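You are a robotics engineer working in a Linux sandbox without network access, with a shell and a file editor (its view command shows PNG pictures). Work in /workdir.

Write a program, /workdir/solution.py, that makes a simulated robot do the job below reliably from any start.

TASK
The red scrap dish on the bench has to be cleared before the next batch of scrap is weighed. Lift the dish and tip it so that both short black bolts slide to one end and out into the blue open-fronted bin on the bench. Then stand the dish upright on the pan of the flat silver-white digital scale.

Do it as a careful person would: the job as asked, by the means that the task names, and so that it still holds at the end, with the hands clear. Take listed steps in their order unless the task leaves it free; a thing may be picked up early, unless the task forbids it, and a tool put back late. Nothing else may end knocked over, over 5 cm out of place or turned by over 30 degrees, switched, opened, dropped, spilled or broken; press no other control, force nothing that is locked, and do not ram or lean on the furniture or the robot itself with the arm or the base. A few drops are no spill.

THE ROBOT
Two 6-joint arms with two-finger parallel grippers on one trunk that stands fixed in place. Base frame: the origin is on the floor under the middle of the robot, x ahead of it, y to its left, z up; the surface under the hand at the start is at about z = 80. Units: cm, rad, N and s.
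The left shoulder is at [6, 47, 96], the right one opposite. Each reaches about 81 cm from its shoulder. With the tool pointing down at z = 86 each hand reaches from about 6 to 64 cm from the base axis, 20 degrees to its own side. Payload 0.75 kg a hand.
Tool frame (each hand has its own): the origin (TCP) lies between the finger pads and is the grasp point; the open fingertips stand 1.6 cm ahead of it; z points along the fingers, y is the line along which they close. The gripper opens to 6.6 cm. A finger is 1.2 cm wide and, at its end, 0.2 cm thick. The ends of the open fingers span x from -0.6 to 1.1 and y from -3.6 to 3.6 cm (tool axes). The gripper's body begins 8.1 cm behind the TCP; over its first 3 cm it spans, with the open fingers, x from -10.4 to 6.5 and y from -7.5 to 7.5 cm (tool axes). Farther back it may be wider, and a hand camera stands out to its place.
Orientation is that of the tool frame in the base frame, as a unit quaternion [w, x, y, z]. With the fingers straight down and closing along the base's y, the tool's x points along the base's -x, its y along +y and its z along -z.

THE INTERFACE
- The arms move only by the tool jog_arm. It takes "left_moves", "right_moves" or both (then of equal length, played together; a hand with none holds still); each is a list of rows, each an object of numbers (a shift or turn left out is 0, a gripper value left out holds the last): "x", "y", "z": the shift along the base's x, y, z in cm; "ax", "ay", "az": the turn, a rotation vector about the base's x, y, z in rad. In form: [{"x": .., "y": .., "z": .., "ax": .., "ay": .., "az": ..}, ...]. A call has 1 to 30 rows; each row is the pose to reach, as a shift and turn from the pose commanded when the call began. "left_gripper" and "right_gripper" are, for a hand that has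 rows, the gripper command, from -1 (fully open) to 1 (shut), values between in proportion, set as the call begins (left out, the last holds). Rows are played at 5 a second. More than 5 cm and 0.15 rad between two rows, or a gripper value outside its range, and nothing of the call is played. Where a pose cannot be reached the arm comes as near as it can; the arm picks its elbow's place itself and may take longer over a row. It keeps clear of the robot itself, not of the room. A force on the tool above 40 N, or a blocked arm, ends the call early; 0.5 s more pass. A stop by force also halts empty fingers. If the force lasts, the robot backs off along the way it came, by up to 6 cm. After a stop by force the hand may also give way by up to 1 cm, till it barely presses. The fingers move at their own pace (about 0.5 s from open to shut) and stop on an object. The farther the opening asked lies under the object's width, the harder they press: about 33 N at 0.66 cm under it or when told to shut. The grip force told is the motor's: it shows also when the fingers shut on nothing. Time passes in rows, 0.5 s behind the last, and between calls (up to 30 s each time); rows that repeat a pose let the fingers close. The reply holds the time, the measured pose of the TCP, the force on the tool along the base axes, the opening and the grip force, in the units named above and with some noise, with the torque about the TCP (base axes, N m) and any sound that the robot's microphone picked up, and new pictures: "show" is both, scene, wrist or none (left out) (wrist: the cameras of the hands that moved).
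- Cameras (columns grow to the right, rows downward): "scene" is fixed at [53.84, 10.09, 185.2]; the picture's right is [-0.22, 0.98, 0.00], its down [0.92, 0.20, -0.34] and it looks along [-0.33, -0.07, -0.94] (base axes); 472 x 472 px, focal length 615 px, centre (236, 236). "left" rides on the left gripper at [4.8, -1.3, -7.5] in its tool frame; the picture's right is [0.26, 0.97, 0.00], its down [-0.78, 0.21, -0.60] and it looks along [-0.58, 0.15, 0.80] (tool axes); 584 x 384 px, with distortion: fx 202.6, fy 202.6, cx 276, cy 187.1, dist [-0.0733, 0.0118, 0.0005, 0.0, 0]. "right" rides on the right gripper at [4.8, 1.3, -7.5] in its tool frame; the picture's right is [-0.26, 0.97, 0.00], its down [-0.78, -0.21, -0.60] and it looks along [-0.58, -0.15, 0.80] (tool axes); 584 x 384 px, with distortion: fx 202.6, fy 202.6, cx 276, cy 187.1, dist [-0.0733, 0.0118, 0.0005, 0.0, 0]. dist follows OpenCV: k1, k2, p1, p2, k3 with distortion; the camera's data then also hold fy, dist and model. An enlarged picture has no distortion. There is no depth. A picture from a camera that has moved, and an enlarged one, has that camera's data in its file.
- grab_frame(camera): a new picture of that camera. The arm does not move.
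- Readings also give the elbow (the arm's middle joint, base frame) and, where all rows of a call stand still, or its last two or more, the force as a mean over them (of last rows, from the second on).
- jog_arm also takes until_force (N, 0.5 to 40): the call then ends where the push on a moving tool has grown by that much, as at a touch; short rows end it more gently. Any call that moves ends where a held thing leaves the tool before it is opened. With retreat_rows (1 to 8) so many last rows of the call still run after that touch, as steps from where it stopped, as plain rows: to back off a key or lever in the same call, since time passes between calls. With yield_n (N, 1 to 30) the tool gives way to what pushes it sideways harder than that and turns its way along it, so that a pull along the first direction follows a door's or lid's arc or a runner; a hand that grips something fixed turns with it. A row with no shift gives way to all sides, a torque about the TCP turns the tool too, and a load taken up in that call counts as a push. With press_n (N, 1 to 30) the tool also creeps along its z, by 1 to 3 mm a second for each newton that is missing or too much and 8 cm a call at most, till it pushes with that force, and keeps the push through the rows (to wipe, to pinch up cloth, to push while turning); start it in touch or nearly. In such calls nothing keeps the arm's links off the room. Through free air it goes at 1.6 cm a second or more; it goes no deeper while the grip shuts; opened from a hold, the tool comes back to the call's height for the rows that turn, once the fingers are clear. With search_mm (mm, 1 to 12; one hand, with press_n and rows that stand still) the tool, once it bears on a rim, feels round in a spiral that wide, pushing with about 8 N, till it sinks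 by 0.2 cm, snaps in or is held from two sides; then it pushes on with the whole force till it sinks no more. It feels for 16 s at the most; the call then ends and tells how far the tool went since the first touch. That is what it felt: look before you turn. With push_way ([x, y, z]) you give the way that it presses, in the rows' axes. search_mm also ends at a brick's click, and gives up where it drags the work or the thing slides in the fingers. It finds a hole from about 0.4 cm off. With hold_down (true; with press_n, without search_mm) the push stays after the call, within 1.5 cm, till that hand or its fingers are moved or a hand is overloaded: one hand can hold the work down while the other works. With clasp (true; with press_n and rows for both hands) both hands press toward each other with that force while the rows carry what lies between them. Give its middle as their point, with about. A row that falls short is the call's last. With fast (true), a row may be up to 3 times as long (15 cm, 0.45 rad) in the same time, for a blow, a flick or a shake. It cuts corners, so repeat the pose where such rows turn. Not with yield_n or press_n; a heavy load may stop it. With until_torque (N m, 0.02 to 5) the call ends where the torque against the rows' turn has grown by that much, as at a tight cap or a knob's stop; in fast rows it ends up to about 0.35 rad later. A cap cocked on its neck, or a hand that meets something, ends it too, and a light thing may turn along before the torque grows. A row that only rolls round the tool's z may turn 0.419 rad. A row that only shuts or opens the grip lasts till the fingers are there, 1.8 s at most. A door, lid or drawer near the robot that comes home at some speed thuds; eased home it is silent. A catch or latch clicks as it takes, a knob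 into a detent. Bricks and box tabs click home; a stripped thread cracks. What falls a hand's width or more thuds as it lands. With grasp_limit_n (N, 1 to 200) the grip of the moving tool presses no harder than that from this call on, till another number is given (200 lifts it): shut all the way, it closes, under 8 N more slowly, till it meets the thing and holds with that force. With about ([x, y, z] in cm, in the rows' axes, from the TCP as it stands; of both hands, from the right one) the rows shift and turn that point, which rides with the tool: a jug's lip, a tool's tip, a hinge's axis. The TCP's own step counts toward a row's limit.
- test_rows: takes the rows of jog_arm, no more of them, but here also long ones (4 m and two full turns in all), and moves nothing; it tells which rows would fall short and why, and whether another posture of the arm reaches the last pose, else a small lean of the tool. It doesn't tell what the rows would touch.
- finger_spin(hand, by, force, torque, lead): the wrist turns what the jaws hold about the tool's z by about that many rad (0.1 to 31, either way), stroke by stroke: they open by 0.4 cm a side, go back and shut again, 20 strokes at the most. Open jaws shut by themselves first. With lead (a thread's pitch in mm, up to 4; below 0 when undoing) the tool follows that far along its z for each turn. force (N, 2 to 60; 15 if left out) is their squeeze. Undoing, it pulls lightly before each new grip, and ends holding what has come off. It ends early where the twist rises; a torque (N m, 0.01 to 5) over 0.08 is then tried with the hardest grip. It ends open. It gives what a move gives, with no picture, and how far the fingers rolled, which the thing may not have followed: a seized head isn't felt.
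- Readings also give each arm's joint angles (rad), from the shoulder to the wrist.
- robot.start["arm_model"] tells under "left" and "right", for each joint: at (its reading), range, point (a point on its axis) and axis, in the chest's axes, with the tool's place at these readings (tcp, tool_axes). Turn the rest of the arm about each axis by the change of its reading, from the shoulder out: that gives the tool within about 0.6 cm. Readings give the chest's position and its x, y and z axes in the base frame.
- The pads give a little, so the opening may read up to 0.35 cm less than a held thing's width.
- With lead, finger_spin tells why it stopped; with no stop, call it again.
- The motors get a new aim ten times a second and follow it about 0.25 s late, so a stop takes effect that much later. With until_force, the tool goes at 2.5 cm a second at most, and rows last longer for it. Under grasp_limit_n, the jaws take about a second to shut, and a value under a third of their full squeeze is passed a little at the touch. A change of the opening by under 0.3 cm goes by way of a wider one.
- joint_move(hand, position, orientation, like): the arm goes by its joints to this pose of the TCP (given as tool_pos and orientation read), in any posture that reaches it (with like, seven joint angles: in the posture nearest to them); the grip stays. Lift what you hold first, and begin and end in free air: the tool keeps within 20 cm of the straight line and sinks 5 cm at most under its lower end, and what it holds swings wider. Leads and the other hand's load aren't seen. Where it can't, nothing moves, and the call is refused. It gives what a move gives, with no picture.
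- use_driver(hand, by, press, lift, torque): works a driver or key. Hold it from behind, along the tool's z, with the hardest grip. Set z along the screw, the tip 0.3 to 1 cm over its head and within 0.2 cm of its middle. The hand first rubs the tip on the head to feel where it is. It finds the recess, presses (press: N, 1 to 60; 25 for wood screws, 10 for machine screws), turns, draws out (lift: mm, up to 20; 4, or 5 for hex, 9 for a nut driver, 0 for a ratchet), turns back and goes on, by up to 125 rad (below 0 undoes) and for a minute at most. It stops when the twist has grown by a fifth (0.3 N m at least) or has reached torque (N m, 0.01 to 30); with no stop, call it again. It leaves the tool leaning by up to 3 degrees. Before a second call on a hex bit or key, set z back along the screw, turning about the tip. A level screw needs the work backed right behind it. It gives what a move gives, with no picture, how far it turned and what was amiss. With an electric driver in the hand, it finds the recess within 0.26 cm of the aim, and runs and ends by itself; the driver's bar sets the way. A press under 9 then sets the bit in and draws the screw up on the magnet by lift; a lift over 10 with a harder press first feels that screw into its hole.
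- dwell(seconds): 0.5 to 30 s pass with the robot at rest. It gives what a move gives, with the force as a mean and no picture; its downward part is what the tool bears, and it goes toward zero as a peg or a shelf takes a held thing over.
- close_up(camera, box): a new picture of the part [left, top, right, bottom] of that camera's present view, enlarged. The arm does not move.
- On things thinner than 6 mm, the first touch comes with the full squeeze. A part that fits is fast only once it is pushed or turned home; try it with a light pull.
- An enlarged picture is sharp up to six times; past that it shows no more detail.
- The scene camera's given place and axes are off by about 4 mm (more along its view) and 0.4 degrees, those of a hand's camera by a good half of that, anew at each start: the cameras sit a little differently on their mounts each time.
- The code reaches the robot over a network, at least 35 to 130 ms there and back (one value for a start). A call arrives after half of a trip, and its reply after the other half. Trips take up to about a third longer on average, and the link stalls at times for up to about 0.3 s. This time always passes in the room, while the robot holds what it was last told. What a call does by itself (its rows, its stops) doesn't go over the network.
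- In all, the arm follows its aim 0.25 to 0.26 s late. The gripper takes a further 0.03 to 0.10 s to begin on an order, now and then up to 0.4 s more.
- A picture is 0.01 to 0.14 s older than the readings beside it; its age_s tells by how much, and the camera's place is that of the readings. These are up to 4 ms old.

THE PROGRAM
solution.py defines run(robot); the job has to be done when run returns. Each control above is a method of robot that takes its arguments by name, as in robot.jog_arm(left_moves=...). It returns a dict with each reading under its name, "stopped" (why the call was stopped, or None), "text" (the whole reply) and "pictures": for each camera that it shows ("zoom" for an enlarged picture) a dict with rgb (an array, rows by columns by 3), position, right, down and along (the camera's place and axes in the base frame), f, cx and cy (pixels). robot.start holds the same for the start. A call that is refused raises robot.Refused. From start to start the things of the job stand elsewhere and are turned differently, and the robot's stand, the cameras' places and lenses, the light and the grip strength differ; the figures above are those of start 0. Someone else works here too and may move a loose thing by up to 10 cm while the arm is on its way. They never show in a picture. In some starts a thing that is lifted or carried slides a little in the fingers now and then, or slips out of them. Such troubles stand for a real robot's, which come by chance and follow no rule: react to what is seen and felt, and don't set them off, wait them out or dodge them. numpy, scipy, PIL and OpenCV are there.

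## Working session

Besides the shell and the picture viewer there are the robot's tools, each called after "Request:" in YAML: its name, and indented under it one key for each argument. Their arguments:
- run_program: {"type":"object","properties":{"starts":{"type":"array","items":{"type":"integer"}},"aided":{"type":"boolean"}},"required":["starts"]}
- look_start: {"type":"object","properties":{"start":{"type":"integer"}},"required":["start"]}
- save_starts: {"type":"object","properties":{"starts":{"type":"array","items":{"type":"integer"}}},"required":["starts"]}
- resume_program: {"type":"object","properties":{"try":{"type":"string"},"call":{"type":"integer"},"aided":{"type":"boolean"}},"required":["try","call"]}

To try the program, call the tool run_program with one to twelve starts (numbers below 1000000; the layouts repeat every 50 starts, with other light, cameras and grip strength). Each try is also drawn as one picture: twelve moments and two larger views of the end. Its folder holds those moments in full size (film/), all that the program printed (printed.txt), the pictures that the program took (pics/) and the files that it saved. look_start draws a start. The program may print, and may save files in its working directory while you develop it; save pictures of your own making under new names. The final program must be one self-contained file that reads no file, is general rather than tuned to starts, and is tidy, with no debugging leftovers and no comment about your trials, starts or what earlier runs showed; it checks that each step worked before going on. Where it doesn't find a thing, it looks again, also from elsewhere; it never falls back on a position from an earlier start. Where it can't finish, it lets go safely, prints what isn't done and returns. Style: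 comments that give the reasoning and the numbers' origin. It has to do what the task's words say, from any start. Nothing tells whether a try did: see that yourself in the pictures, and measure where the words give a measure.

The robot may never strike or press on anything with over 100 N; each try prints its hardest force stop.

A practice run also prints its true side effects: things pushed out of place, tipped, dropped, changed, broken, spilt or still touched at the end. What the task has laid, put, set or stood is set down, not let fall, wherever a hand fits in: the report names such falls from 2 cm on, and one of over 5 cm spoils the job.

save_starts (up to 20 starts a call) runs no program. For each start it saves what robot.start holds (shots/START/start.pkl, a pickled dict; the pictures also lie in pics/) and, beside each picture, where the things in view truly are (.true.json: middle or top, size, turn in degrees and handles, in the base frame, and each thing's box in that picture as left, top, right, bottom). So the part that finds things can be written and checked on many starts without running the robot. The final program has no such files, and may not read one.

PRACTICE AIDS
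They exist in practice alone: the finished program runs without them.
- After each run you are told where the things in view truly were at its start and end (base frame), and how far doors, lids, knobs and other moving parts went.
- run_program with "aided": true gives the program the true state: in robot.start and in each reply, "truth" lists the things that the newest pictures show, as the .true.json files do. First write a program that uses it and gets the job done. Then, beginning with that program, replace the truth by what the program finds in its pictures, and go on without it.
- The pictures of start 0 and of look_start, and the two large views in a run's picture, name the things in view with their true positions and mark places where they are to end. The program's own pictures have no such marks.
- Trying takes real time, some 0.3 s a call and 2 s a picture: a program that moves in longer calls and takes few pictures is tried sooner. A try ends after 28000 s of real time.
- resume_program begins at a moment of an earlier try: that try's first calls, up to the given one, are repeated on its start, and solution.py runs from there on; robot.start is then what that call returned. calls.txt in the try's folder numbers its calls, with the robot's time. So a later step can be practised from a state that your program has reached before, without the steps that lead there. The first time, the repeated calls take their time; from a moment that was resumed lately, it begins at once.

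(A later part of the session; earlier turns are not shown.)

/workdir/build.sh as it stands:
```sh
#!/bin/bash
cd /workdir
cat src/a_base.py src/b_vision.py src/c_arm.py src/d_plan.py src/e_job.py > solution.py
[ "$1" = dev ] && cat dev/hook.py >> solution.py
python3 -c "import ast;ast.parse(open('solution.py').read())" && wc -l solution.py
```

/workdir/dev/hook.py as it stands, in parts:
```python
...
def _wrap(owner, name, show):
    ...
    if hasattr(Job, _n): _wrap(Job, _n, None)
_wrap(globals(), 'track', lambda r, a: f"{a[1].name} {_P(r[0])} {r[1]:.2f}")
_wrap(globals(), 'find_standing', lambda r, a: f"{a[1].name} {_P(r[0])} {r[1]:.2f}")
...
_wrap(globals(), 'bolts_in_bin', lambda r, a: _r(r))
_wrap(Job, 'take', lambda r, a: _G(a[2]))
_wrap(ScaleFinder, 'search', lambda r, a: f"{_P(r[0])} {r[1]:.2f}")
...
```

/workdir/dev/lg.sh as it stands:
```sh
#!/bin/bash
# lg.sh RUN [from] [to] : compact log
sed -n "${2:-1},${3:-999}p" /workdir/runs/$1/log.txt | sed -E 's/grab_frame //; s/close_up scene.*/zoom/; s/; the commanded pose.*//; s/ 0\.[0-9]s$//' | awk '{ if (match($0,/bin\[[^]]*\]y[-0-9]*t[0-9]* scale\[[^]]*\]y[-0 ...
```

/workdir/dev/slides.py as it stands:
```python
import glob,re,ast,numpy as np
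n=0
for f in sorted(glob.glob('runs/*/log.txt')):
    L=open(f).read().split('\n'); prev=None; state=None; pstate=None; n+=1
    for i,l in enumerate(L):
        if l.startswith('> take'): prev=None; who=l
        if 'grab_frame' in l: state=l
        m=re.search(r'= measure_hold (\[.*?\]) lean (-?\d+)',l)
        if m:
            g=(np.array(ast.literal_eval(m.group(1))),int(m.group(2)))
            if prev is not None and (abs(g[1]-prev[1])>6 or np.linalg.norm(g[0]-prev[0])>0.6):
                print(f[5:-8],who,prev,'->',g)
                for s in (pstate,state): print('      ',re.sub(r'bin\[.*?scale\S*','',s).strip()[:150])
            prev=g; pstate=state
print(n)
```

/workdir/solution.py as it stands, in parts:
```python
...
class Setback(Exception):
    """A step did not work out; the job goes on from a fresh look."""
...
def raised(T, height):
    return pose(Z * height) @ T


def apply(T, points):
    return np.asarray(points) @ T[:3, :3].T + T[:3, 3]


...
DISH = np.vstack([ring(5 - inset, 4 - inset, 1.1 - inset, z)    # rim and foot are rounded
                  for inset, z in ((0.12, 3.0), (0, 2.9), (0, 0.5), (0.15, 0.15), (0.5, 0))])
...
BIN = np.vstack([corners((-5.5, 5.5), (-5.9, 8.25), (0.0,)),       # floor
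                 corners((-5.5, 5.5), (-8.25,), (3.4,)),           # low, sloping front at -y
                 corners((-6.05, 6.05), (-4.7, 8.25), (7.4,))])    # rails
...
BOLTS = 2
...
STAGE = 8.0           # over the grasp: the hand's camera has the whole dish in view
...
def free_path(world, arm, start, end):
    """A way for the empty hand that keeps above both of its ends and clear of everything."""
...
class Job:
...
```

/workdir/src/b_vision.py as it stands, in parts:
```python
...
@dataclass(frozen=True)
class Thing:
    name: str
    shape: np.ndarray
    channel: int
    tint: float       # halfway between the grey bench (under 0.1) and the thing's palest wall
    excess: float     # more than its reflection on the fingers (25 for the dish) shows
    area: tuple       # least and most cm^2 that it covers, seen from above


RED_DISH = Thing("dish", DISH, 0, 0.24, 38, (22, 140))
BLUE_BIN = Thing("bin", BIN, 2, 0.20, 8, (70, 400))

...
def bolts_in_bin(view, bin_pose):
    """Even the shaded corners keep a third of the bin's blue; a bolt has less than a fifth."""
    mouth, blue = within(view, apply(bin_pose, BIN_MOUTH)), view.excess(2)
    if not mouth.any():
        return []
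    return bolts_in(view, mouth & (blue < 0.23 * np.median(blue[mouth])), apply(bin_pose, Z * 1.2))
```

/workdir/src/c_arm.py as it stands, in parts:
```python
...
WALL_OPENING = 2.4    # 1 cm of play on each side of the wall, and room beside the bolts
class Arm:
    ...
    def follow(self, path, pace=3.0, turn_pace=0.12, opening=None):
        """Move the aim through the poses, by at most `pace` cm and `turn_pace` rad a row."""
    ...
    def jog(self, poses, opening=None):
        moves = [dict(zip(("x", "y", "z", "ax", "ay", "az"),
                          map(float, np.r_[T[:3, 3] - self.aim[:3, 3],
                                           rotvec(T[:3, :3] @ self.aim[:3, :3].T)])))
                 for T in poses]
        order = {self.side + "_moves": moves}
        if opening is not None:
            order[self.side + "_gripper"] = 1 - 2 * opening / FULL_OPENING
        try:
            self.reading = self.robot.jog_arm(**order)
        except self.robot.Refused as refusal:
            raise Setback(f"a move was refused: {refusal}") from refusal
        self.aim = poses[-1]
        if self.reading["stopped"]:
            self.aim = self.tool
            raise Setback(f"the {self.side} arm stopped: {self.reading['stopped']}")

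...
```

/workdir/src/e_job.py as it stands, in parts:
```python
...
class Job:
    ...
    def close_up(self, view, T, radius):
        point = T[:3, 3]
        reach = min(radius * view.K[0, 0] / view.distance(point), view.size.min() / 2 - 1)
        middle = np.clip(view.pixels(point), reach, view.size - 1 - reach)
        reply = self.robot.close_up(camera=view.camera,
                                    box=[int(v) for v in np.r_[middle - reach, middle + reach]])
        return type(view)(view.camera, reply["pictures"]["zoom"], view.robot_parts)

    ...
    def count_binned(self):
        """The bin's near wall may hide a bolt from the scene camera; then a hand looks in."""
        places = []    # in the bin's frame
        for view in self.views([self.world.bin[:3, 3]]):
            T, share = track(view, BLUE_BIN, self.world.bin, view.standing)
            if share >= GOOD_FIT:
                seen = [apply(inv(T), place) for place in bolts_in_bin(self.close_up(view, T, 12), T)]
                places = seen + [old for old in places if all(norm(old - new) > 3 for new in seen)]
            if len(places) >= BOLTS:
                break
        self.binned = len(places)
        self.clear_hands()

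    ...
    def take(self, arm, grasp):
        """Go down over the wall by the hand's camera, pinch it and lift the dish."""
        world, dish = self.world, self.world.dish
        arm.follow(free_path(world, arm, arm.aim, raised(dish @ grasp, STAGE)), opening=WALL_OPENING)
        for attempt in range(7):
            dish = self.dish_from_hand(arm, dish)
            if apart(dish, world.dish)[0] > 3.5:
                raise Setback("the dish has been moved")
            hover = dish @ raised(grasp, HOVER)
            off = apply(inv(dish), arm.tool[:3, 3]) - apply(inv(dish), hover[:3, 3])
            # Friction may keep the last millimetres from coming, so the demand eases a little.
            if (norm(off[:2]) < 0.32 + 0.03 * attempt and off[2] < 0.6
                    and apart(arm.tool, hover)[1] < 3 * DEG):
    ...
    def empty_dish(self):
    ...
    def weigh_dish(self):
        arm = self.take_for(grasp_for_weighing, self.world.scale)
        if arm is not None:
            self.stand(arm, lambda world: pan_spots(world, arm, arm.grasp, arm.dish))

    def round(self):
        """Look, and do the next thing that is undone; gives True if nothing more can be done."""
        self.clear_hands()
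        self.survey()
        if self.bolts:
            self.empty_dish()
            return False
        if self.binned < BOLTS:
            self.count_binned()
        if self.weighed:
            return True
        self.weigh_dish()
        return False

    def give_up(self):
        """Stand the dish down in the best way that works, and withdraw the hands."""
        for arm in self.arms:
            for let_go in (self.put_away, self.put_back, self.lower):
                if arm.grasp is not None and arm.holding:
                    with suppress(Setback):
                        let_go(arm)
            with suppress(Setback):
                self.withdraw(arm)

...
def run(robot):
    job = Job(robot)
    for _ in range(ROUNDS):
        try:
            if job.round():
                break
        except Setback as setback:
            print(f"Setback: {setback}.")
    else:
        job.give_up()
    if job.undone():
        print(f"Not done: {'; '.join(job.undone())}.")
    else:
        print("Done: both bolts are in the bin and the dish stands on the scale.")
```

Request:
run_program:
  starts: [103,119,115,62,116,53]
  aided: true

```text
start 103: the program ran to its end; ended at 134 s after 115 calls; force stops 0; side effects: none; picture: runs/019_start103/film.png
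truly, at the start (base frame, cm): scrap dish middle [35.0, 0.0, 81.5], turned -90.0 degrees; reject bin middle [38.8, 20.0, 83.7], turned 61.0 degrees; short reject bolt middle [35.0, 1.5, 81.6], turned -90.0 degrees; short reject bolt middle [35.0, -1.5, 81.6], turned -90.0 degrees; digital scale pan top [37.8, -22.0, 81.8], turned -90.0 degrees; digital scale tare button middle [27.4, -27.5, 81.9], slid to -0.0 (shut 0.0, open 0.2); digital scale middle [36.0, -22.0, 80.9], turned -90.0 degrees; flange bolt middle [54.5, 11.0, 82.6], turned -67.0 degrees; flange bolt middle [54.5, 15.5, 82.6], turned -90.0 degrees; flange bolt middle [54.5, 6.5, 82.6], turned -44.0 degrees; left nest clamp middle [60.5, -11.9, 88.2], turned to 0.0 degrees (shut 0.0, open 100.0); alignment pin middle [54.5, -5.0, 82.7], turned -70.0 degrees; flange bolt middle [58.0, 11.0, 82.6], turned 2.0 degrees; flange bolt middle [58.0, 15.5, 82.6], turned -21.0 degrees; flange bolt middle [58.0, 6.5, 82.6], turned 25.0 degrees; alignment pin middle [54.5, -1.5, 82.7], turned -90.0 degrees
truly, at the end (base frame, cm): scrap dish middle [37.5, -21.8, 83.3], turned -91.0 degrees; reject bin middle [38.8, 20.0, 83.7], turned 61.0 degrees; short reject bolt middle [34.9, 22.6, 81.2], turned -29.0 degrees; short reject bolt middle [37.3, 23.2, 81.4], turned -104.0 degrees; digital scale pan top [37.8, -22.0, 81.8], turned -90.0 degrees; digital scale tare button middle [27.4, -27.5, 81.9], slid to -0.0 (shut 0.0, open 0.2); digital scale middle [36.0, -22.0, 80.9], turned -90.0 degrees
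truly, parts that move: digital scale tare button slides from 0 (shut) to 2 (open) mm: -0 at the start, -0 to -0 on the way, -0 at the end; left nest clamp turns from 0 (shut) to 100 (open) degrees: 0 at the start, 0 to 0 on the way, 0 at the end; test bolt turns from 0 (shut) to 790 (open) degrees: 0 at the start, 0 to 0 on the way, 0 at the end; right bench drawer slides from 0 (shut) to 330 (open) mm: 0 at the start, 0 to 0 on the way, 0 at the end
Done: both bolts are in the bin and the dish stands on the scale.

start 119: the program ran to its end; ended at 171 s after 139 calls; force stops 0; side effects: none; picture: runs/019_start119/film.png
truly, at the start (base frame, cm): scrap dish middle [35.0, 0.0, 81.5], turned -90.0 degrees; reject bin middle [42.9, 15.7, 83.7], turned 3.0 degrees; short reject bolt middle [35.0, 1.5, 81.6], turned -90.0 degrees; short reject bolt middle [35.0, -1.5, 81.6], turned -90.0 degrees; digital scale pan top [37.8, -22.0, 81.8], turned -90.0 degrees; digital scale middle [36.0, -22.0, 80.9], turned -90.0 degrees; digital scale tare button middle [27.4, -27.5, 81.9], slid to -0.0 (shut 0.0, open 0.2); flange bolt middle [54.5, 11.0, 82.6], turned -67.0 degrees; flange bolt middle [54.5, 15.5, 82.6], turned -90.0 degrees; flange bolt middle [54.5, 6.5, 82.6], turned -44.0 degrees; left nest clamp middle [60.5, -11.9, 88.2], turned to 0.0 degrees (shut 0.0, open 100.0); alignment pin middle [54.5, -5.0, 82.7], turned -70.0 degrees; alignment pin middle [54.5, -1.5, 82.7], turned -90.0 degrees; flange bolt middle [58.0, 11.0, 82.6], turned 2.0 degrees; flange bolt middle [58.0, 15.5, 82.6], turned -21.0 degrees; flange bolt middle [58.0, 6.5, 82.6], turned 25.0 degrees
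truly, at the end (base frame, cm): scrap dish middle [38.3, -21.8, 83.3], turned -58.0 degrees; reject bin middle [42.9, 15.7, 83.7], turned 3.0 degrees; short reject bolt middle [38.6, 18.2, 81.2], turned 98.0 degrees; short reject bolt middle [46.3, 14.7, 81.2], turned 35.0 degrees; digital scale pan top [37.8, -22.0, 81.8], turned -90.0 degrees; digital scale tare button middle [27.4, -27.5, 81.9], slid to -0.0 (shut 0.0, open 0.2); digital scale middle [36.0, -22.0, 80.9], turned -90.0 degrees
truly, parts that move: digital scale tare button slides from 0 (shut) to 2 (open) mm: -0 at the start, -0 to -0 on the way, -0 at the end; left nest clamp turns from 0 (shut) to 100 (open) degrees: 0 at the start, 0 to 0 on the way, 0 at the end; test bolt turns from 0 (shut) to 790 (open) degrees: 0 at the start, 0 to 0 on the way, 0 at the end; right bench drawer slides from 0 (shut) to 330 (open) mm: 0 at the start, 0 to 0 on the way, 0 at the end
Done: both bolts are in the bin and the dish stands on the scale.

start 115: the program ran to its end; ended at 109 s after 97 calls; force stops 0; side effects: none; picture: runs/019_start115/film.png
truly, at the start (base frame, cm): scrap dish middle [35.0, -5.0, 81.5], turned -90.0 degrees; reject bin middle [38.4, 21.5, 83.7], turned 156.0 degrees; short reject bolt middle [35.0, -3.5, 81.6], turned -90.0 degrees; short reject bolt middle [35.0, -6.5, 81.6], turned -90.0 degrees; digital scale pan top [37.8, -27.0, 81.8], turned -90.0 degrees; digital scale middle [36.0, -27.0, 80.9], turned -90.0 degrees; digital scale tare button middle [27.4, -32.5, 81.9], slid to -0.0 (shut 0.0, open 0.2); left nest clamp middle [60.5, -16.9, 88.2], turned to 0.0 degrees (shut 0.0, open 100.0); alignment pin middle [54.5, -10.0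, 82.7], turned -70.0 degrees; flange bolt middle [54.5, 10.5, 82.6], turned -90.0 degrees; flange bolt middle [54.5, 6.0, 82.6], turned -67.0 degrees; alignment pin middle [54.5, -6.5, 82.7], turned -90.0 degrees; direction switch middle [61.4, 34.0, 107.5], slid to 0.0 (shut 0.0, open 1.2); flange bolt middle [54.5, 1.5, 82.6], turned -44.0 degrees; flange bolt middle [58.0, 10.5, 82.6], turned -21.0 degrees; battery pack middle [62.0, 37.0, 111.9], turned -90.0 degrees
truly, at the end (base frame, cm): scrap dish middle [38.2, -26.8, 83.3], turned -90.0 degrees; reject bin middle [38.4, 21.4, 83.7], turned 157.0 degrees; short reject bolt middle [35.1, 20.5, 81.4], turned -15.0 degrees; short reject bolt middle [39.5, 15.3, 81.2], turned -53.0 degrees; digital scale pan top [37.8, -27.0, 81.8], turned -90.0 degrees; digital scale tare button middle [27.4, -32.5, 81.9], slid to -0.0 (shut 0.0, open 0.2); digital scale middle [36.0, -27.0, 80.9], turned -90.0 degrees
truly, parts that move: digital scale tare button slides from 0 (shut) to 2 (open) mm: -0 at the start, -0 to -0 on the way, -0 at the end; left nest clamp turns from 0 (shut) to 100 (open) degrees: 0 at the start, 0 to 0 on the way, 0 at the end; direction switch slides from 0 (shut) to 12 (open) mm: 0 at the start, 0 to 0 on the way, 0 at the end; test bolt turns from 0 (shut) to 790 (open) degrees: 0 at the start, 0 to 0 on the way, 0 at the end; nutrunner trigger slides from 0 (shut) to 6 (open) mm: -0 at the start, -0 to -0 on the way, -0 at the end
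Done: both bolts are in the bin and the dish stands on the scale.

start 62: the program ran to its end; ended at 133 s after 114 calls; force stops 0; side effects: none; picture: runs/019_start62/film.png
truly, at the start (base frame, cm): scrap dish middle [35.0, 5.0, 81.5], turned -90.0 degrees; reject bin middle [41.9, 33.8, 83.7], turned 163.0 degrees; short reject bolt middle [35.0, 6.5, 81.6], turned -90.0 degrees; short reject bolt middle [35.0, 3.5, 81.6], turned -90.0 degrees; digital scale pan top [37.8, -17.0, 81.8], turned -90.0 degrees; digital scale middle [36.0, -17.0, 80.9], turned -90.0 degrees; digital scale tare button middle [27.4, -22.5, 81.9], slid to -0.0 (shut 0.0, open 0.2); flange bolt middle [54.5, 16.0, 82.6], turned -67.0 degrees; flange bolt middle [54.5, 20.5, 82.6], turned -90.0 degrees; flange bolt middle [54.5, 11.5, 82.6], turned -44.0 degrees; flange bolt middle [58.0, 16.0, 82.6], turned 2.0 degrees; flange bolt middle [58.0, 20.5, 82.6], turned -21.0 degrees; left nest clamp middle [60.5, -6.9, 88.2], turned to 0.0 degrees (shut 0.0, open 100.0); flange bolt middle [58.0, 11.5, 82.6], turned 25.0 degrees; alignment pin middle [54.5, 0.0, 82.7], turned -70.0 degrees; alignment pin middle [54.5, 3.5, 82.7], turned -90.0 degrees
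truly, at the end (base frame, cm): scrap dish middle [38.0, -16.3, 83.3], turned -91.0 degrees; reject bin middle [41.9, 33.8, 83.7], turned 163.0 degrees; short reject bolt middle [37.4, 33.2, 81.3], turned 129.0 degrees; short reject bolt middle [45.8, 35.7, 81.2], turned -33.0 degrees; digital scale pan top [37.8, -17.0, 81.8], turned -90.0 degrees; digital scale tare button middle [27.4, -22.5, 81.9], slid to -0.0 (shut 0.0, open 0.2); digital scale middle [36.0, -17.0, 80.9], turned -90.0 degrees
truly, parts that move: digital scale tare button slides from 0 (shut) to 2 (open) mm: -0 at the start, -0 to -0 on the way, -0 at the end; left nest clamp turns from 0 (shut) to 100 (open) degrees: 0 at the start, 0 to 0 on the way, 0 at the end; test bolt turns from 0 (shut) to 790 (open) degrees: 0 at the start, 0 to 0 on the way, 0 at the end; scanner trigger slides from 0 (shut) to 4 (open) mm: -0 at the start, -0 to -0 on the way, -0 at the end; direction switch slides from 0 (shut) to 12 (open) mm: 0 at the start, 0 to 0 on the way, 0 at the end; nutrunner trigger slides from 0 (shut) to 6 (open) mm: -0 at the start, -0 to -0 on the way, -0 at the end; right bench drawer slides from 0 (shut) to 330 (open) mm: 0 at the start, 0 to 0 on the way, 0 at the end
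Setback: the right arm stopped: stopped in row 13 (right hand): the held thing left the tool; the commanded pose is now the measured one.
Done: both bolts are in the bin and the dish stands on the scale.

start 116: the program ran to its end; ended at 116 s after 100 calls; force stops 0; side effects: none; picture: runs/019_start116/film.png
truly, at the start (base frame, cm): scrap dish middle [35.0, 0.0, 81.5], turned -90.0 degrees; reject bin middle [39.7, 29.7, 83.7], turned 129.0 degrees; short reject bolt middle [35.0, 1.5, 81.6], turned -90.0 degrees; short reject bolt middle [35.0, -1.5, 81.6], turned -90.0 degrees; digital scale pan top [37.8, -22.0, 81.8], turned -90.0 degrees; digital scale middle [36.0, -22.0, 80.9], turned -90.0 degrees; digital scale tare button middle [27.4, -27.5, 81.9], slid to -0.0 (shut 0.0, open 0.2); flange bolt middle [54.5, 11.0, 82.6], turned -67.0 degrees; flange bolt middle [54.5, 15.5, 82.6], turned -90.0 degrees; left nest clamp middle [60.5, -11.9, 88.2], turned to 0.0 degrees (shut 0.0, open 100.0); flange bolt middle [54.5, 6.5, 82.6], turned -44.0 degrees; alignment pin middle [54.5, -5.0, 82.7], turned -70.0 degrees; alignment pin middle [54.5, -1.5, 82.7], turned -90.0 degrees; flange bolt middle [58.0, 11.0, 82.6], turned 2.0 degrees; flange bolt middle [58.0, 15.5, 82.6], turned -21.0 degrees; flange bolt middle [58.0, 6.5, 82.6], turned 25.0 degrees
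truly, at the end (base frame, cm): scrap dish middle [38.2, -21.5, 83.3], turned -89.0 degrees; reject bin middle [39.7, 29.7, 83.7], turned 128.0 degrees; short reject bolt middle [32.4, 28.1, 81.2], turned -112.0 degrees; short reject bolt middle [37.6, 29.2, 81.7], turned -47.0 degrees; digital scale pan top [37.8, -22.0, 81.8], turned -90.0 degrees; digital scale tare button middle [27.4, -27.5, 81.9], slid to -0.0 (shut 0.0, open 0.2); digital scale middle [36.0, -22.0, 80.9], turned -90.0 degrees
truly, parts that move: digital scale tare button slides from 0 (shut) to 2 (open) mm: -0 at the start, -0 to -0 on the way, -0 at the end; left nest clamp turns from 0 (shut) to 100 (open) degrees: 0 at the start, 0 to 0 on the way, 0 at the end; test bolt turns from 0 (shut) to 790 (open) degrees: 0 at the start, 0 to 0 on the way, 0 at the end; direction switch slides from 0 (shut) to 12 (open) mm: 0 at the start, 0 to 0 on the way, 0 at the end; scanner trigger slides from 0 (shut) to 4 (open) mm: -0 at the start, -0 to -0 on the way, -0 at the end
Done: both bolts are in the bin and the dish stands on the scale.

start 53: the program ran to its end; ended at 126 s after 106 calls; force stops 0; side effects: none; picture: runs/019_start53/film.png
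truly, at the start (base frame, cm): scrap dish middle [35.0, 0.0, 81.5], turned -90.0 degrees; reject bin middle [38.8, 20.0, 83.7], turned 61.0 degrees; short reject bolt middle [35.0, 1.5, 81.6], turned -90.0 degrees; short reject bolt middle [35.0, -1.5, 81.6], turned -90.0 degrees; digital scale pan top [37.8, -22.0, 81.8], turned -90.0 degrees; digital scale middle [36.0, -22.0, 80.9], turned -90.0 degrees; digital scale tare button middle [27.4, -27.5, 81.9], slid to -0.0 (shut 0.0, open 0.2); left nest clamp middle [60.5, -11.9, 88.2], turned to 0.0 degrees (shut 0.0, open 100.0); flange bolt middle [54.5, 11.0, 82.6], turned -67.0 degrees; flange bolt middle [54.5, 6.5, 82.6], turned -44.0 degrees; flange bolt middle [54.5, 15.5, 82.6], turned -90.0 degrees; alignment pin middle [54.5, -5.0, 82.7], turned -70.0 degrees; alignment pin middle [54.5, -1.5, 82.7], turned -90.0 degrees; flange bolt middle [58.0, 11.0, 82.6], turned 2.0 degrees; flange bolt middle [58.0, 6.5, 82.6], turned 25.0 degrees; flange bolt middle [58.0, 15.5, 82.6], turned -21.0 degrees
truly, at the end (base frame, cm): scrap dish middle [38.0, -22.0, 83.3], turned -91.0 degrees; reject bin middle [38.8, 20.0, 83.7], turned 61.0 degrees; short reject bolt middle [39.3, 16.0, 81.2], turned 49.0 degrees; short reject bolt middle [33.6, 19.7, 81.7], turned -46.0 degrees; digital scale pan top [37.8, -22.0, 81.8], turned -90.0 degrees; digital scale tare button middle [27.4, -27.5, 81.9], slid to -0.0 (shut 0.0, open 0.2); digital scale middle [36.0, -22.0, 80.9], turned -90.0 degrees
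truly, parts that move: digital scale tare button slides from 0 (shut) to 2 (open) mm: -0 at the start, -0 to -0 on the way, -0 at the end; left nest clamp turns from 0 (shut) to 100 (open) degrees: 0 at the start, 0 to 0 on the way, 0 at the end; test bolt turns from 0 (shut) to 790 (open) degrees: 0 at the start, 0 to 0 on the way, 0 at the end; right bench drawer slides from 0 (shut) to 330 (open) mm: 0 at the start, 0 to 0 on the way, 0 at the end
Setback: the dish has been moved.
Done: both bolts are in the bin and the dish stands on the scale.
```

```bash
cd /workdir && python3 dev/slides.py | grep -A2 '^019' | cut -c1-170; W=200 dev/lg.sh 019_start62 | grep -B12 -A14 '!!!'; for s in 103 119 115; do echo $s; grep measure_hold runs/019_start$s/log.txt | cut -c1-70; done
```

```text
019_start119 > take left (array([ 2. , -3.8,  2.4]), -30) -> (array([ 2.8, -3.7,  2.6]), -32)
       62 grab_frame left dish[42.3, 13.5, 95.2]y100t71  -22.0, 80.9]y-90t0 b[[44.9, 13.7, 92.3], [43.5, 14.2, 91.7]]
       71 grab_frame left dish[41.1, 11.9, 93.2]y83t7  -22.0, 80.9]y-90t0 b[[38.6, 18.2, 81.2], [46.3, 14.7, 81.2]]
019_start62 > take left (array([2.8, 3.2, 1.7]), -37) -> (array([2. , 3.8, 2.4]), -33)
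       16 grab_frame left dish[34.5, 5.6, 83.5]y-90t2  -17.0, 80.9]y-90t0 b[[34.5, 7.1, 83.6], [34.5, 4.1, 83.6]]
       19 grab_frame left dish[43.7, 38.3, 92.1]y-114t6  -17.0, 80.9]y-90t0 b[[44.3, 39.7, 92.1], [43.1, 36.9, 92.3]]
019_start62 > take left (array([2.1, 3.9, 2.4]), -30) -> (array([2.7, 3.6, 2.7]), -38)
       32 grab_frame left dish[43.7, 37.9, 93.5]y-114t7  -17.0, 80.9]y-90t0 b[[37.4, 33.2, 81.3], [45.8, 35.7, 81.2]]
       34 grab_frame left dish[34.8, 4.9, 84.4]y-88t6  -17.0, 80.9]y-90t0 b[[37.4, 33.2, 81.3], [45.8, 35.7, 81.2]]
 = scale_moved False
 65 r 6 t 81.7 [31.86,2.6,82.83] F [0.5,1.4,5.4] q [0.63,0.53,2.04] w 2.43 0.1  
 66 right dish[35.0,4.2,81.5]y-90t0 
 = track dish [35.6,4.3,80.5]y91t2 0.98
 67 r 5 t 84.2 [31.89,2.54,82.64] F [-2.2,-4.3,5.0] q [0.65,0.53,2.03] w 0.21 12.3  
 68 r 5 t 85.8 [31.42,1.85,84.04] F [-0.3,0.1,-10.7] q [0.56,0.61,2.13] w 0.21 12.4  
 69 right dish[34.9,3.5,82.7]y-90t2 
 = track dish [35.1,3.8,82.0]y85t8 0.89
 = measure_hold [-2.5,3.4,1.9] lean 38 roll 6 twist 3
 = take [-1.5,3.8,2.6] lean 30 roll 0 twist 0 1.1s
> stand right
 70 r 13 t 89.5 [33.6,-18.91,87.2] F [-10.0,-6.0,2.3] q [0.91,0.8,1.34] w 0.01 22.6 stopped in row 13 (right hand): the held thing left the tool
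!!! the right arm stopped: stopped in row 13 (right hand): the held thing left the tool
> round
 71 r 5 t 91.2 [33.64,-18.82,87.26] F [-7.4,-5.2,2.2] q [0.91,0.8,1.34] w 2.4 0.0  
 72 r 6 t 93.0 [33.69,-18.79,94.04] F [1.0,0.5,-9.9] q [0.75,0.98,1.59] w 2.4 0.0  
 73 r 14 t 96.5 [17.71,-23.44,111.62] F [2.1,4.2,-6.2] q [0.02,1.77,1.1] w 2.4 0.0  
 74 scene dish[35.8,-9.7,83.3]y-78t0 
 = find_standing dish [36.3,-10.2,80.0]y102t0 1.00
 75 zoom
 = bolts_in_dish []
 = find_standing bin [42.1,33.5,80.0]y163t0 1.00
 = find_scale [36.1,-17.4,80.0]y-90t0
 = track dish [36.4,-10.2,81.8]y102t0 1.00
> take right
 76 r 13 t 100.9 [33.16,-12.16,92.76] F [-0.9,-0.5,3.8] q [0.59,0.91,1.71] w 2.4 0.1  
 77 right dish[35.8,-9.7,83.3]y-78t0 
103
  = measure_hold [1.5, 3.8, 2.2] lean -19 roll -1 twist 1 0.1s
  = measure_hold [1.7, 3.9, 2.4] lean -24 roll -2 twist 1 0.2s
  = measure_hold [1.4, 3.9, 2.4] lean -23 roll -3 twist 0 0.1s
  = measure_hold [1.6, 3.9, 2.3] lean -27 roll -3 twist 1 0.1s
  = measure_hold [1.7, 3.9, 2.5] lean -27 roll -2 twist 1 0.1s
  = measure_hold [1.8, 4.0, 2.6] lean -27 roll -3 twist 0 0.2s
  = measure_hold [2.3, 3.9, 2.7] lean -28 roll -2 twist 1 0.1s
  = measure_hold [2.3, 3.8, 2.9] lean -28 roll -1 twist 1 0.1s
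  = measure_hold [-1.8, -3.9, 2.4] lean 32 roll -3 twist -0 0.1s
  = measure_hold [-1.8, -3.8, 2.6] lean 31 roll -4 twist -1 0.2s
119
  = measure_hold [-1.7, 4.0, 2.3] lean 30 roll -1 twist 0 0.1s
  = measure_hold [-1.7, 4.0, 2.6] lean 34 roll -1 twist 1 0.1s
  = measure_hold [1.9, -3.9, 2.3] lean -29 roll -1 twist 0 0.2s
  = measure_hold [2.2, -3.8, 2.3] lean -31 roll -3 twist -0 0.2s
  = measure_hold [2.0, -3.8, 2.4] lean -30 roll -3 twist 0 0.1s
  = measure_hold [2.8, -3.7, 2.6] lean -32 roll -3 twist -0 0.2s
  = measure_hold [2.5, -3.8, 2.8] lean -30 roll -3 twist 0 0.2s
  = measure_hold [-1.7, 3.9, 2.3] lean 31 roll 0 twist 0 0.1s
  = measure_hold [-1.7, 3.9, 2.2] lean 31 roll -0 twist 1 0.1s
115
  = measure_hold [1.2, 4.1, 2.5] lean -30 roll -0 twist 0 0.2s
  = measure_hold [1.3, 4.0, 2.8] lean -31 roll -0 twist 1 0.1s
  = measure_hold [1.2, 4.1, 2.8] lean -32 roll -1 twist 0 0.1s
  = measure_hold [1.3, 4.1, 2.7] lean -28 roll -1 twist 1 0.2s
  = measure_hold [1.3, 4.1, 2.8] lean -29 roll -1 twist 1 0.2s
  = measure_hold [-2.0, -3.5, 2.2] lean 31 roll -3 twist -1 0.2s
  = measure_hold [-2.0, -3.5, 2.3] lean 31 roll -3 twist -1 0.1s
```

```bash
cd /workdir && ./build.sh dev && cat >> solution.py <<'EOF'
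_F = {'on': False, 'used': False}
_psd = plan_set_down
def plan_set_down(*a, **k): return None if _F['on'] else _psd(*a, **k)
_tp = Job.tip
def _tp2(self, *a):
    _tp(self, *a)
    if not _F['used']: _F['on'] = _F['used'] = True
Job.tip = _tp2
_pb = Job.put_back
def _pb2(self, *a):
    _F['on'] = False; _pb(self, *a)
Job.put_back = _pb2
EOF
```

```text
1450 solution.py
```

Request:
run_program:
  starts: [151,166]
  aided: true

```text
start 151: the program ran to its end; ended at 124 s after 102 calls; force stops 0; side effects: none; picture: runs/020_start151/film.png
truly, at the start (base frame, cm): scrap dish middle [35.0, 0.0, 81.5], turned -90.0 degrees; reject bin middle [31.8, 31.8, 83.7], turned 87.0 degrees; short reject bolt middle [35.0, 1.5, 81.6], turned -90.0 degrees; short reject bolt middle [35.0, -1.5, 81.6], turned -90.0 degrees; digital scale pan top [37.8, -22.0, 81.8], turned -90.0 degrees; digital scale middle [36.0, -22.0, 80.9], turned -90.0 degrees; digital scale tare button middle [27.4, -27.5, 81.9], slid to -0.0 (shut 0.0, open 0.2); flange bolt middle [54.5, 11.0, 82.6], turned -67.0 degrees; flange bolt middle [54.5, 15.5, 82.6], turned -90.0 degrees; flange bolt middle [54.5, 6.5, 82.6], turned -44.0 degrees; left nest clamp middle [60.5, -11.9, 88.2], turned to 0.0 degrees (shut 0.0, open 100.0); alignment pin middle [54.5, -5.0, 82.7], turned -70.0 degrees; alignment pin middle [54.5, -1.5, 82.7], turned -90.0 degrees; flange bolt middle [58.0, 11.0, 82.6], turned 2.0 degrees; flange bolt middle [58.0, 15.5, 82.6], turned -21.0 degrees; flange bolt middle [58.0, 6.5, 82.6], turned 25.0 degrees
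truly, at the end (base frame, cm): scrap dish middle [38.0, -22.3, 83.3], turned -89.0 degrees; reject bin middle [31.9, 31.8, 83.7], turned 87.0 degrees; short reject bolt middle [27.4, 33.0, 81.2], turned -179.0 degrees; short reject bolt middle [31.4, 27.3, 81.3], turned 105.0 degrees; digital scale pan top [37.8, -22.0, 81.8], turned -90.0 degrees; digital scale tare button middle [27.4, -27.5, 81.9], slid to -0.0 (shut 0.0, open 0.2); digital scale middle [36.0, -22.0, 80.9], turned -90.0 degrees
truly, parts that move: digital scale tare button slides from 0 (shut) to 2 (open) mm: -0 at the start, -0 to -0 on the way, -0 at the end; left nest clamp turns from 0 (shut) to 100 (open) degrees: 0 at the start, 0 to 0 on the way, 0 at the end; test bolt turns from 0 (shut) to 790 (open) degrees: 0 at the start, 0 to 0 on the way, 0 at the end; right bench drawer slides from 0 (shut) to 330 (open) mm: 0 at the start, 0 to 0 on the way, 0 at the end
Setback: no place for the dish is within reach.
Done: both bolts are in the bin and the dish stands on the scale.

start 166: the program ran to its end; ended at 111 s after 94 calls; force stops 0; side effects: none; picture: runs/020_start166/film.png
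truly, at the start (base frame, cm): scrap dish middle [35.0, 0.0, 81.5], turned -90.0 degrees; reject bin middle [39.7, 29.7, 83.7], turned 129.0 degrees; short reject bolt middle [35.0, 1.5, 81.6], turned -90.0 degrees; short reject bolt middle [35.0, -1.5, 81.6], turned -90.0 degrees; digital scale pan top [37.8, -22.0, 81.8], turned -90.0 degrees; digital scale middle [36.0, -22.0, 80.9], turned -90.0 degrees; digital scale tare button middle [27.4, -27.5, 81.9], slid to -0.0 (shut 0.0, open 0.2); left nest clamp middle [60.5, -11.9, 88.2], turned to 0.0 degrees (shut 0.0, open 100.0); alignment pin middle [54.5, -5.0, 82.7], turned -70.0 degrees; flange bolt middle [54.5, 11.0, 82.6], turned -67.0 degrees; alignment pin middle [54.5, -1.5, 82.7], turned -90.0 degrees; flange bolt middle [54.5, 15.5, 82.6], turned -90.0 degrees; flange bolt middle [54.5, 6.5, 82.6], turned -44.0 degrees; flange bolt middle [58.0, 11.0, 82.6], turned 2.0 degrees; flange bolt middle [58.0, 15.5, 82.6], turned -21.0 degrees; flange bolt middle [58.0, 6.5, 82.6], turned 25.0 degrees
truly, at the end (base frame, cm): scrap dish middle [37.8, -21.7, 83.3], turned -88.0 degrees; reject bin middle [39.7, 29.6, 83.7], turned 129.0 degrees; short reject bolt middle [38.3, 24.4, 81.2], turned 127.0 degrees; short reject bolt middle [39.6, 29.4, 81.2], turned 121.0 degrees; digital scale pan top [37.8, -22.0, 81.8], turned -90.0 degrees; digital scale tare button middle [27.4, -27.5, 81.9], slid to -0.0 (shut 0.0, open 0.2); digital scale middle [36.0, -22.0, 80.9], turned -90.0 degrees
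truly, parts that move: digital scale tare button slides from 0 (shut) to 2 (open) mm: -0 at the start, -0 to -0 on the way, -0 at the end; left nest clamp turns from 0 (shut) to 100 (open) degrees: 0 at the start, 0 to 0 on the way, 0 at the end; test bolt turns from 0 (shut) to 790 (open) degrees: 0 at the start, 0 to 0 on the way, 0 at the end; scanner trigger slides from 0 (shut) to 4 (open) mm: -0 at the start, -0 to -0 on the way, -0 at the end
Setback: no place for the dish is within reach.
Done: both bolts are in the bin and the dish stands on the scale.
```

```bash
cd /workdir && W=150 dev/lg.sh 020_start151 | grep -A26 '!!!'; W=150 dev/lg.sh 020_start166 | grep -A20 '!!!'; grep -h 'heard' runs/020*/log.txt | cut -c1-250
```

```text
!!! no place for the dish is within reach
> round
> put_back left
 33 l 30 t 57.1 [30.85,4.1,86.18] F [8.6,-9.0,-5.7] q [0.6,0.73,1.89] w 0.16 32.5  
 34 l 2 t 58.4 [31.42,1.52,87.46] F [-5.4,8.2,-0.3] q [0.53,0.63,2.11] w 0.16 32.8  
> lower left
 35 l 1 t 59.2 [31.48,1.36,87.56] F [-4.8,7.1,3.0] q [0.54,0.63,2.1] w 0.16 33.3  
 36 l 1 t 60.0 [31.55,1.22,87.52] F [-1.3,1.4,4.5] q [0.55,0.62,2.09] w 0.16 33.2  
 37 l 1 t 60.9 [31.65,1.14,87.24] F [-0.8,0.9,6.1] q [0.56,0.61,2.08] w 0.16 32.7  
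 38 l 1 t 61.7 [31.64,1.12,86.87] F [1.5,-1.8,6.1] q [0.56,0.6,2.06] w 0.16 32.8  
 39 l 1 t 62.5 [31.61,1.19,86.38] F [1.2,-1.8,5.5] q [0.58,0.59,2.05] w 0.16 32.8  
 40 l 1 t 63.4 [31.62,1.21,86.04] F [1.6,-1.7,5.7] q [0.58,0.58,2.04] w 0.16 32.9  
 41 l 1 t 64.2 [31.57,1.18,85.58] F [-0.2,0.6,5.2] q [0.59,0.57,2.03] w 0.16 33.0  
 42 l 1 t 65.0 [31.62,1.14,85.14] F [0.9,-1.6,5.0] q [0.6,0.56,2.02] w 0.16 33.0  
 43 l 1 t 65.9 [31.66,1.11,84.81] F [2.4,-1.9,5.3] q [0.61,0.55,2.01] w 0.16 32.9  
 44 l 1 t 66.7 [31.66,1.13,84.33] F [0.8,0.2,5.8] q [0.62,0.55,2.0] w 0.16 33.4  
 45 l 1 t 67.6 [31.64,1.09,84.0] F [0.8,0.1,6.7] q [0.63,0.54,1.99] w 0.16 33.3  
 46 l 1 t 68.4 [31.66,1.06,83.67] F [1.1,-0.7,4.8] q [0.64,0.53,1.98] w 0.16 32.8  
 47 l 1 t 69.2 [31.67,1.07,83.19] F [1.9,-1.9,5.5] q [0.65,0.52,1.96] w 0.16 33.0  
 48 l 1 t 70.1 [31.61,1.08,82.82] F [0.8,-2.2,5.8] q [0.66,0.52,1.95] w 0.16 33.7  
 49 l 1 t 70.9 [31.69,1.0,82.65] F [1.5,-1.3,8.8] q [0.68,0.51,1.94] w 0.16 32.5  
 50 l 1 t 71.7 [31.74,0.92,82.6] F [0.7,-1.2,9.7] q [0.69,0.5,1.93] w 0.16 32.9  
 51 l 1 t 72.5 [31.8,0.78,82.59] F [-1.3,2.4,14.4] q [0.7,0.49,1.91] w 0.16 33.2  
 52 l 1 t 73.4 [31.81,0.77,82.6] F [-2.3,2.4,6.4] q [0.7,0.49,1.92] w 0.16 33.2  
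 53 l 5 t 75.2 [31.73,1.02,82.13] F [-0.2,-1.6,3.0] q [0.69,0.49,1.93] w 2.39 0.6  
 54 l 6 t 77.1 [31.37,1.55,87.7] F [0.0,-0.3,-9.8] q [0.51,0.66,2.14] w 2.4 0.1  
 55 l 14 t 80.5 [17.25,24.03,112.01] F [5.5,-9.5,6.7] q [0.0,1.76,1.12] w 2.4 0.1  
!!! no place for the dish is within reach
> round
> put_back left
 33 l 20 t 53.6 [30.51,1.88,87.49] F [-8.5,13.8,-0.2] q [0.49,0.66,2.21] w 0.17 20.7  
> lower left
 34 l 1 t 54.5 [30.44,1.79,87.15] F [-7.1,10.7,3.0] q [0.5,0.65,2.2] w 0.17 20.0  
 35 l 1 t 55.3 [30.55,1.65,86.98] F [-2.6,4.0,4.1] q [0.51,0.64,2.19] w 0.17 20.8  
 36 l 1 t 56.1 [30.59,1.58,86.65] F [-1.8,2.2,5.1] q [0.52,0.64,2.18] w 0.17 21.3  
 37 l 1 t 56.9 [30.67,1.47,86.37] F [2.3,-2.2,5.2] q [0.52,0.63,2.17] w 0.17 20.7  
 38 l 1 t 57.7 [30.63,1.49,86.07] F [2.5,-3.9,4.9] q [0.53,0.62,2.16] w 0.17 20.9  
 39 l 1 t 58.5 [30.68,1.43,85.62] F [1.9,-3.9,4.1] q [0.54,0.61,2.15] w 0.17 21.0  
 40 l 1 t 59.4 [30.67,1.44,85.22] F [3.2,-3.7,6.3] q [0.55,0.6,2.14] w 0.17 21.2  
 41 l 1 t 60.1 [30.68,1.48,84.86] F [2.8,-3.4,6.1] q [0.55,0.59,2.13] w 0.17 20.8  
 42 l 1 t 61.0 [30.67,1.47,84.45] F [3.6,-3.6,5.5] q [0.56,0.58,2.12] w 0.17 20.7  
 43 l 1 t 61.9 [30.68,1.47,84.08] F [2.9,-3.4,5.4] q [0.57,0.57,2.11] w 0.17 20.9  
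 44 l 1 t 62.7 [30.69,1.47,83.7] F [3.1,-4.2,5.6] q [0.58,0.56,2.1] w 0.17 20.5  
 45 l 1 t 63.5 [30.7,1.44,83.41] F [3.1,-3.5,6.0] q [0.59,0.56,2.09] w 0.17 20.9  
 46 l 1 t 64.3 [30.72,1.35,83.29] F [1.4,-2.1,9.9] q [0.6,0.55,2.08] w 0.17 21.0  
 47 l 1 t 65.1 [30.71,1.35,83.24] F [2.4,-3.9,1.7] q [0.6,0.55,2.09] w 0.17 21.3  
 48 l 5 t 67.3 [30.68,1.28,83.29] F [1.1,-3.0,0.8] q [0.61,0.55,2.07] w 2.4 0.1  
 49 l 6 t 69.2 [30.18,1.91,89.1] F [-3.3,1.8,-9.1] q [0.46,0.74,2.26] w 2.4 0.1  
    29 l 16 t 42.6 [34.17, 33.97, 94.89] F [-4.4, -2.3, 5.1] q [1.34, 1.74, -2.74] w 0.16 33.1  ['heard: thud']
    29 l 16 t 41.1 [34.47, 29.31, 94.82] F [-3.9, 11.4, 5.7] q [-1.27, 1.86, 2.6] w 0.17 21.1  ['heard: thud, thud']
```

```bash
cd /workdir && ./build.sh && awk 'length>100{print FILENAME": "FNR": "length}' src/*.py; python3 -m pyflakes solution.py 2>&1 | head; python3 - <<'EOF'
import ast,re,collections
src=open('/workdir/solution.py').read(); t=ast.parse(src)
defs=set()
for n in ast.walk(t):
    if isinstance(n,(ast.FunctionDef,ast.ClassDef)): defs.add(n.name)
    if isinstance(n,ast.Name) and isinstance(n.ctx,ast.Store): defs.add(n.id)
    if isinstance(n,ast.Attribute) and isinstance(n.ctx,ast.Store): defs.add(n.attr)
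    if isinstance(n,ast.arg): defs.add(n.arg)
    if isinstance(n,ast.alias): defs.add(n.asname or n.name)
used=collections.Counter()
for n in ast.walk(t):
    if isinstance(n,ast.Name) and isinstance(n.ctx,ast.Load): used[n.id]+=1
    if isinstance(n,ast.Attribute) and isinstance(n.ctx,ast.Load): used[n.attr]+=1
print([d for d in defs if not used[d]])
# unused args per function
for f in ast.walk(t):
    if isinstance(f,ast.FunctionDef):
        names={n.id for n in ast.walk(f) if isinstance(n,ast.Name) and isinstance(n.ctx,ast.Load)}
        st={n.id for n in ast.walk(f) if isinstance(n,ast.Name) and isinstance(n.ctx,ast.Store)}
        u=[a.arg for a in f.args.args if a.arg not in names and a.arg!='self']+[s for s in st if s not in names and s!='_']
        if u: print(f.name,u)
EOF
grep -n "\.name\b\|truth\|open(\|start [0-9]\|trial\|tries\|run " solution.py
```

```text
1355 solution.py
src/e_job.py: 109: 102
src/e_job.py: 172: 101
python3.13: No module named pyflakes
['_', '__init__']
opaque ['pixels']
277:    edge = (outline + 0.4 * outward)[::max(1, len(outline) // 200)]    # contours run inside
350:            points.append(out * half + run * along * (half - SCALE_CORNER) + Z * SCALE_SIZE[2])
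```

```bash
cd /workdir && python3 - <<'EOF'
import re
def sub(f,a,b):
    s=open(f).read(); assert s.count(a)==1,(f,a,s.count(a)); open(f,'w').write(s.replace(a,b))
sub('src/b_vision.py','''class Thing:
    name: str
''','''class Thing:
''')
sub('src/b_vision.py','Thing("dish", DISH,','Thing(DISH,')
sub('src/b_vision.py','Thing("bin", BIN,','Thing(BIN,')
s=open('dev/hook.py').read().replace('{a[1].name}',"{('dish', 0, 'bin')[a[1].channel]}").replace("_wrap(Job, 'take', lambda","_wrap(Job, 'take', lambda"); open('dev/hook.py','w').write(s)
sub('src/c_arm.py','''        try:
            self.reading = self.robot.jog_arm(**order)
        except self.robot.Refused as refusal:
            raise Setback(f"a move was refused: {refusal}") from refusal
''','''        self.reading = self.robot.jog_arm(**order)
''')
sub('src/e_job.py','''                seen = [apply(inv(T), place) for place in bolts_in_bin(self.close_up(view, T, 12), T)]
''','''                found = bolts_in_bin(self.close_up(view, T, 12), T)
                seen = [apply(inv(T), place) for place in found]
''')
sub('src/e_job.py','''        arm.follow(free_path(world, arm, arm.aim, raised(dish @ grasp, STAGE)), opening=WALL_OPENING)
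''','''        stage = raised(dish @ grasp, STAGE)
        arm.follow(free_path(world, arm, arm.aim, stage), opening=WALL_OPENING)
''')
sub('src/e_job.py','''        if self.bolts:
            self.empty_dish()
            return False
        if self.binned < BOLTS:
            self.count_binned()
        if self.weighed:
            return True
        self.weigh_dish()
        return False
''','''        if not self.bolts and self.binned < BOLTS:
            self.count_binned()
        # A bolt that shows in neither place may lie hidden behind the dish's wall.
        if self.bolts or (self.binned < BOLTS and self.tips < 2):
            self.empty_dish()
        elif not self.weighed:
            self.weigh_dish()
        else:
            return True
        return False
''')
sub('src/e_job.py','''                    with suppress(Setback):
                        let_go(arm)
            with suppress(Setback):
''','''                    with suppress(Setback, self.robot.Refused):
                        let_go(arm)
            with suppress(Setback, self.robot.Refused):
''')
sub('src/e_job.py','except Setback as setback:','except (Setback, robot.Refused) as setback:')
EOF
./build.sh dev && cat >> solution.py <<'EOF'
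_bd = bolts_in_dish
def bolts_in_dish(*a): return []
EOF
```

```text
1449 solution.py
```

Request:
run_program:
  starts: [155,168]
  aided: true

```text
start 155: the program ran to its end; ended at 122 s after 105 calls; force stops 0; side effects: none; picture: runs/021_start155/film.png
truly, at the start (base frame, cm): scrap dish middle [35.0, -5.0, 81.5], turned -90.0 degrees; reject bin middle [38.0, 24.8, 83.7], turned -98.0 degrees; short reject bolt middle [35.0, -3.5, 81.6], turned -90.0 degrees; short reject bolt middle [35.0, -6.5, 81.6], turned -90.0 degrees; digital scale pan top [37.8, -27.0, 81.8], turned -90.0 degrees; digital scale middle [36.0, -27.0, 80.9], turned -90.0 degrees; digital scale tare button middle [27.4, -32.5, 81.9], slid to -0.0 (shut 0.0, open 0.2); flange bolt middle [54.5, 10.5, 82.6], turned -90.0 degrees; alignment pin middle [54.5, -10.0, 82.7], turned -70.0 degrees; flange bolt middle [54.5, 6.0, 82.6], turned -67.0 degrees; alignment pin middle [54.5, -6.5, 82.7], turned -90.0 degrees; direction switch middle [61.4, 34.0, 107.5], slid to 0.0 (shut 0.0, open 1.2); left nest clamp middle [60.5, -16.9, 88.2], turned to 0.0 degrees (shut 0.0, open 100.0); flange bolt middle [54.5, 1.5, 82.6], turned -44.0 degrees; battery pack middle [62.0, 37.0, 111.9], turned -90.0 degrees; flange bolt middle [58.0, 10.5, 82.6], turned -21.0 degrees
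truly, at the end (base frame, cm): scrap dish middle [37.8, -26.9, 83.3], turned -85.0 degrees; reject bin middle [38.1, 24.8, 83.7], turned -99.0 degrees; short reject bolt middle [36.4, 29.5, 81.3], turned -78.0 degrees; short reject bolt middle [42.7, 28.3, 81.2], turned 75.0 degrees; digital scale pan top [37.8, -27.0, 81.8], turned -90.0 degrees; digital scale tare button middle [27.4, -32.5, 81.9], slid to -0.0 (shut 0.0, open 0.2); digital scale middle [36.0, -27.0, 80.9], turned -90.0 degrees
truly, parts that move: digital scale tare button slides from 0 (shut) to 2 (open) mm: -0 at the start, -0 to -0 on the way, -0 at the end; direction switch slides from 0 (shut) to 12 (open) mm: 0 at the start, 0 to 0 on the way, 0 at the end; left nest clamp turns from 0 (shut) to 100 (open) degrees: 0 at the start, 0 to 0 on the way, 0 at the end; test bolt turns from 0 (shut) to 790 (open) degrees: 0 at the start, 0 to 0 on the way, 0 at the end; right bench drawer slides from 0 (shut) to 330 (open) mm: 0 at the start, 0 to 0 on the way, 0 at the end
Done: both bolts are in the bin and the dish stands on the scale.

start 168: the program ran to its end; ended at 167 s after 152 calls; force stops 0; side effects: none; picture: runs/021_start168/film.png
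truly, at the start (base frame, cm): scrap dish middle [40.0, 5.0, 81.5], turned -90.0 degrees; reject bin middle [46.1, 24.1, 83.7], turned 166.0 degrees; short reject bolt middle [40.0, 6.5, 81.6], turned -90.0 degrees; short reject bolt middle [40.0, 3.5, 81.6], turned -90.0 degrees; digital scale pan top [42.8, -17.0, 81.8], turned -90.0 degrees; digital scale tare button middle [32.4, -22.5, 81.9], slid to -0.0 (shut 0.0, open 0.2); digital scale middle [41.0, -17.0, 80.9], turned -90.0 degrees; alignment pin middle [59.5, 0.0, 82.7], turned -70.0 degrees; left nest clamp middle [65.5, -7.0, 88.2], turned to 0.0 degrees (shut 0.0, open 100.0); alignment pin middle [59.5, 3.5, 82.7], turned -90.0 degrees; flange bolt middle [59.5, 11.5, 82.6], turned -44.0 degrees; flange bolt middle [59.5, 16.0, 82.6], turned -67.0 degrees
truly, at the end (base frame, cm): scrap dish middle [42.7, -16.5, 83.3], turned -87.0 degrees; reject bin middle [46.1, 24.1, 83.7], turned 166.0 degrees; short reject bolt middle [50.9, 25.9, 81.2], turned -108.0 degrees; short reject bolt middle [40.1, 18.4, 81.7], turned 7.0 degrees; digital scale pan top [42.8, -17.0, 81.8], turned -90.0 degrees; digital scale tare button middle [32.4, -22.5, 81.9], slid to -0.0 (shut 0.0, open 0.2); digital scale middle [41.0, -17.0, 80.9], turned -90.0 degrees
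truly, parts that move: digital scale tare button slides from 0 (shut) to 2 (open) mm: -0 at the start, -0 to -0 on the way, -0 at the end; left nest clamp turns from 0 (shut) to 100 (open) degrees: 0 at the start, 0 to 0 on the way, 0 at the end; direction switch slides from 0 (shut) to 12 (open) mm: 0 at the start, 0 to 0 on the way, 0 at the end; nutrunner trigger slides from 0 (shut) to 6 (open) mm: -0 at the start, -0 to -0 on the way, -0 at the end; scanner trigger slides from 0 (shut) to 4 (open) mm: -0 at the start, -0 to -0 on the way, -0 at the end; test bolt turns from 0 (shut) to 790 (open) degrees: 0 at the start, 0 to 0 on the way, 0 at the end
Setback: the dish is not where it was.
Done: both bolts are in the bin and the dish stands on the scale.
```

```bash
cd /workdir && ./build.sh && grep -c "dev hook" solution.py; awk 'length>100' solution.py | wc -l; md5sum solution.py
```

```text
1354 solution.py
0
0
bde12839a3d236b2774f8a8f593fc246  solution.py
```

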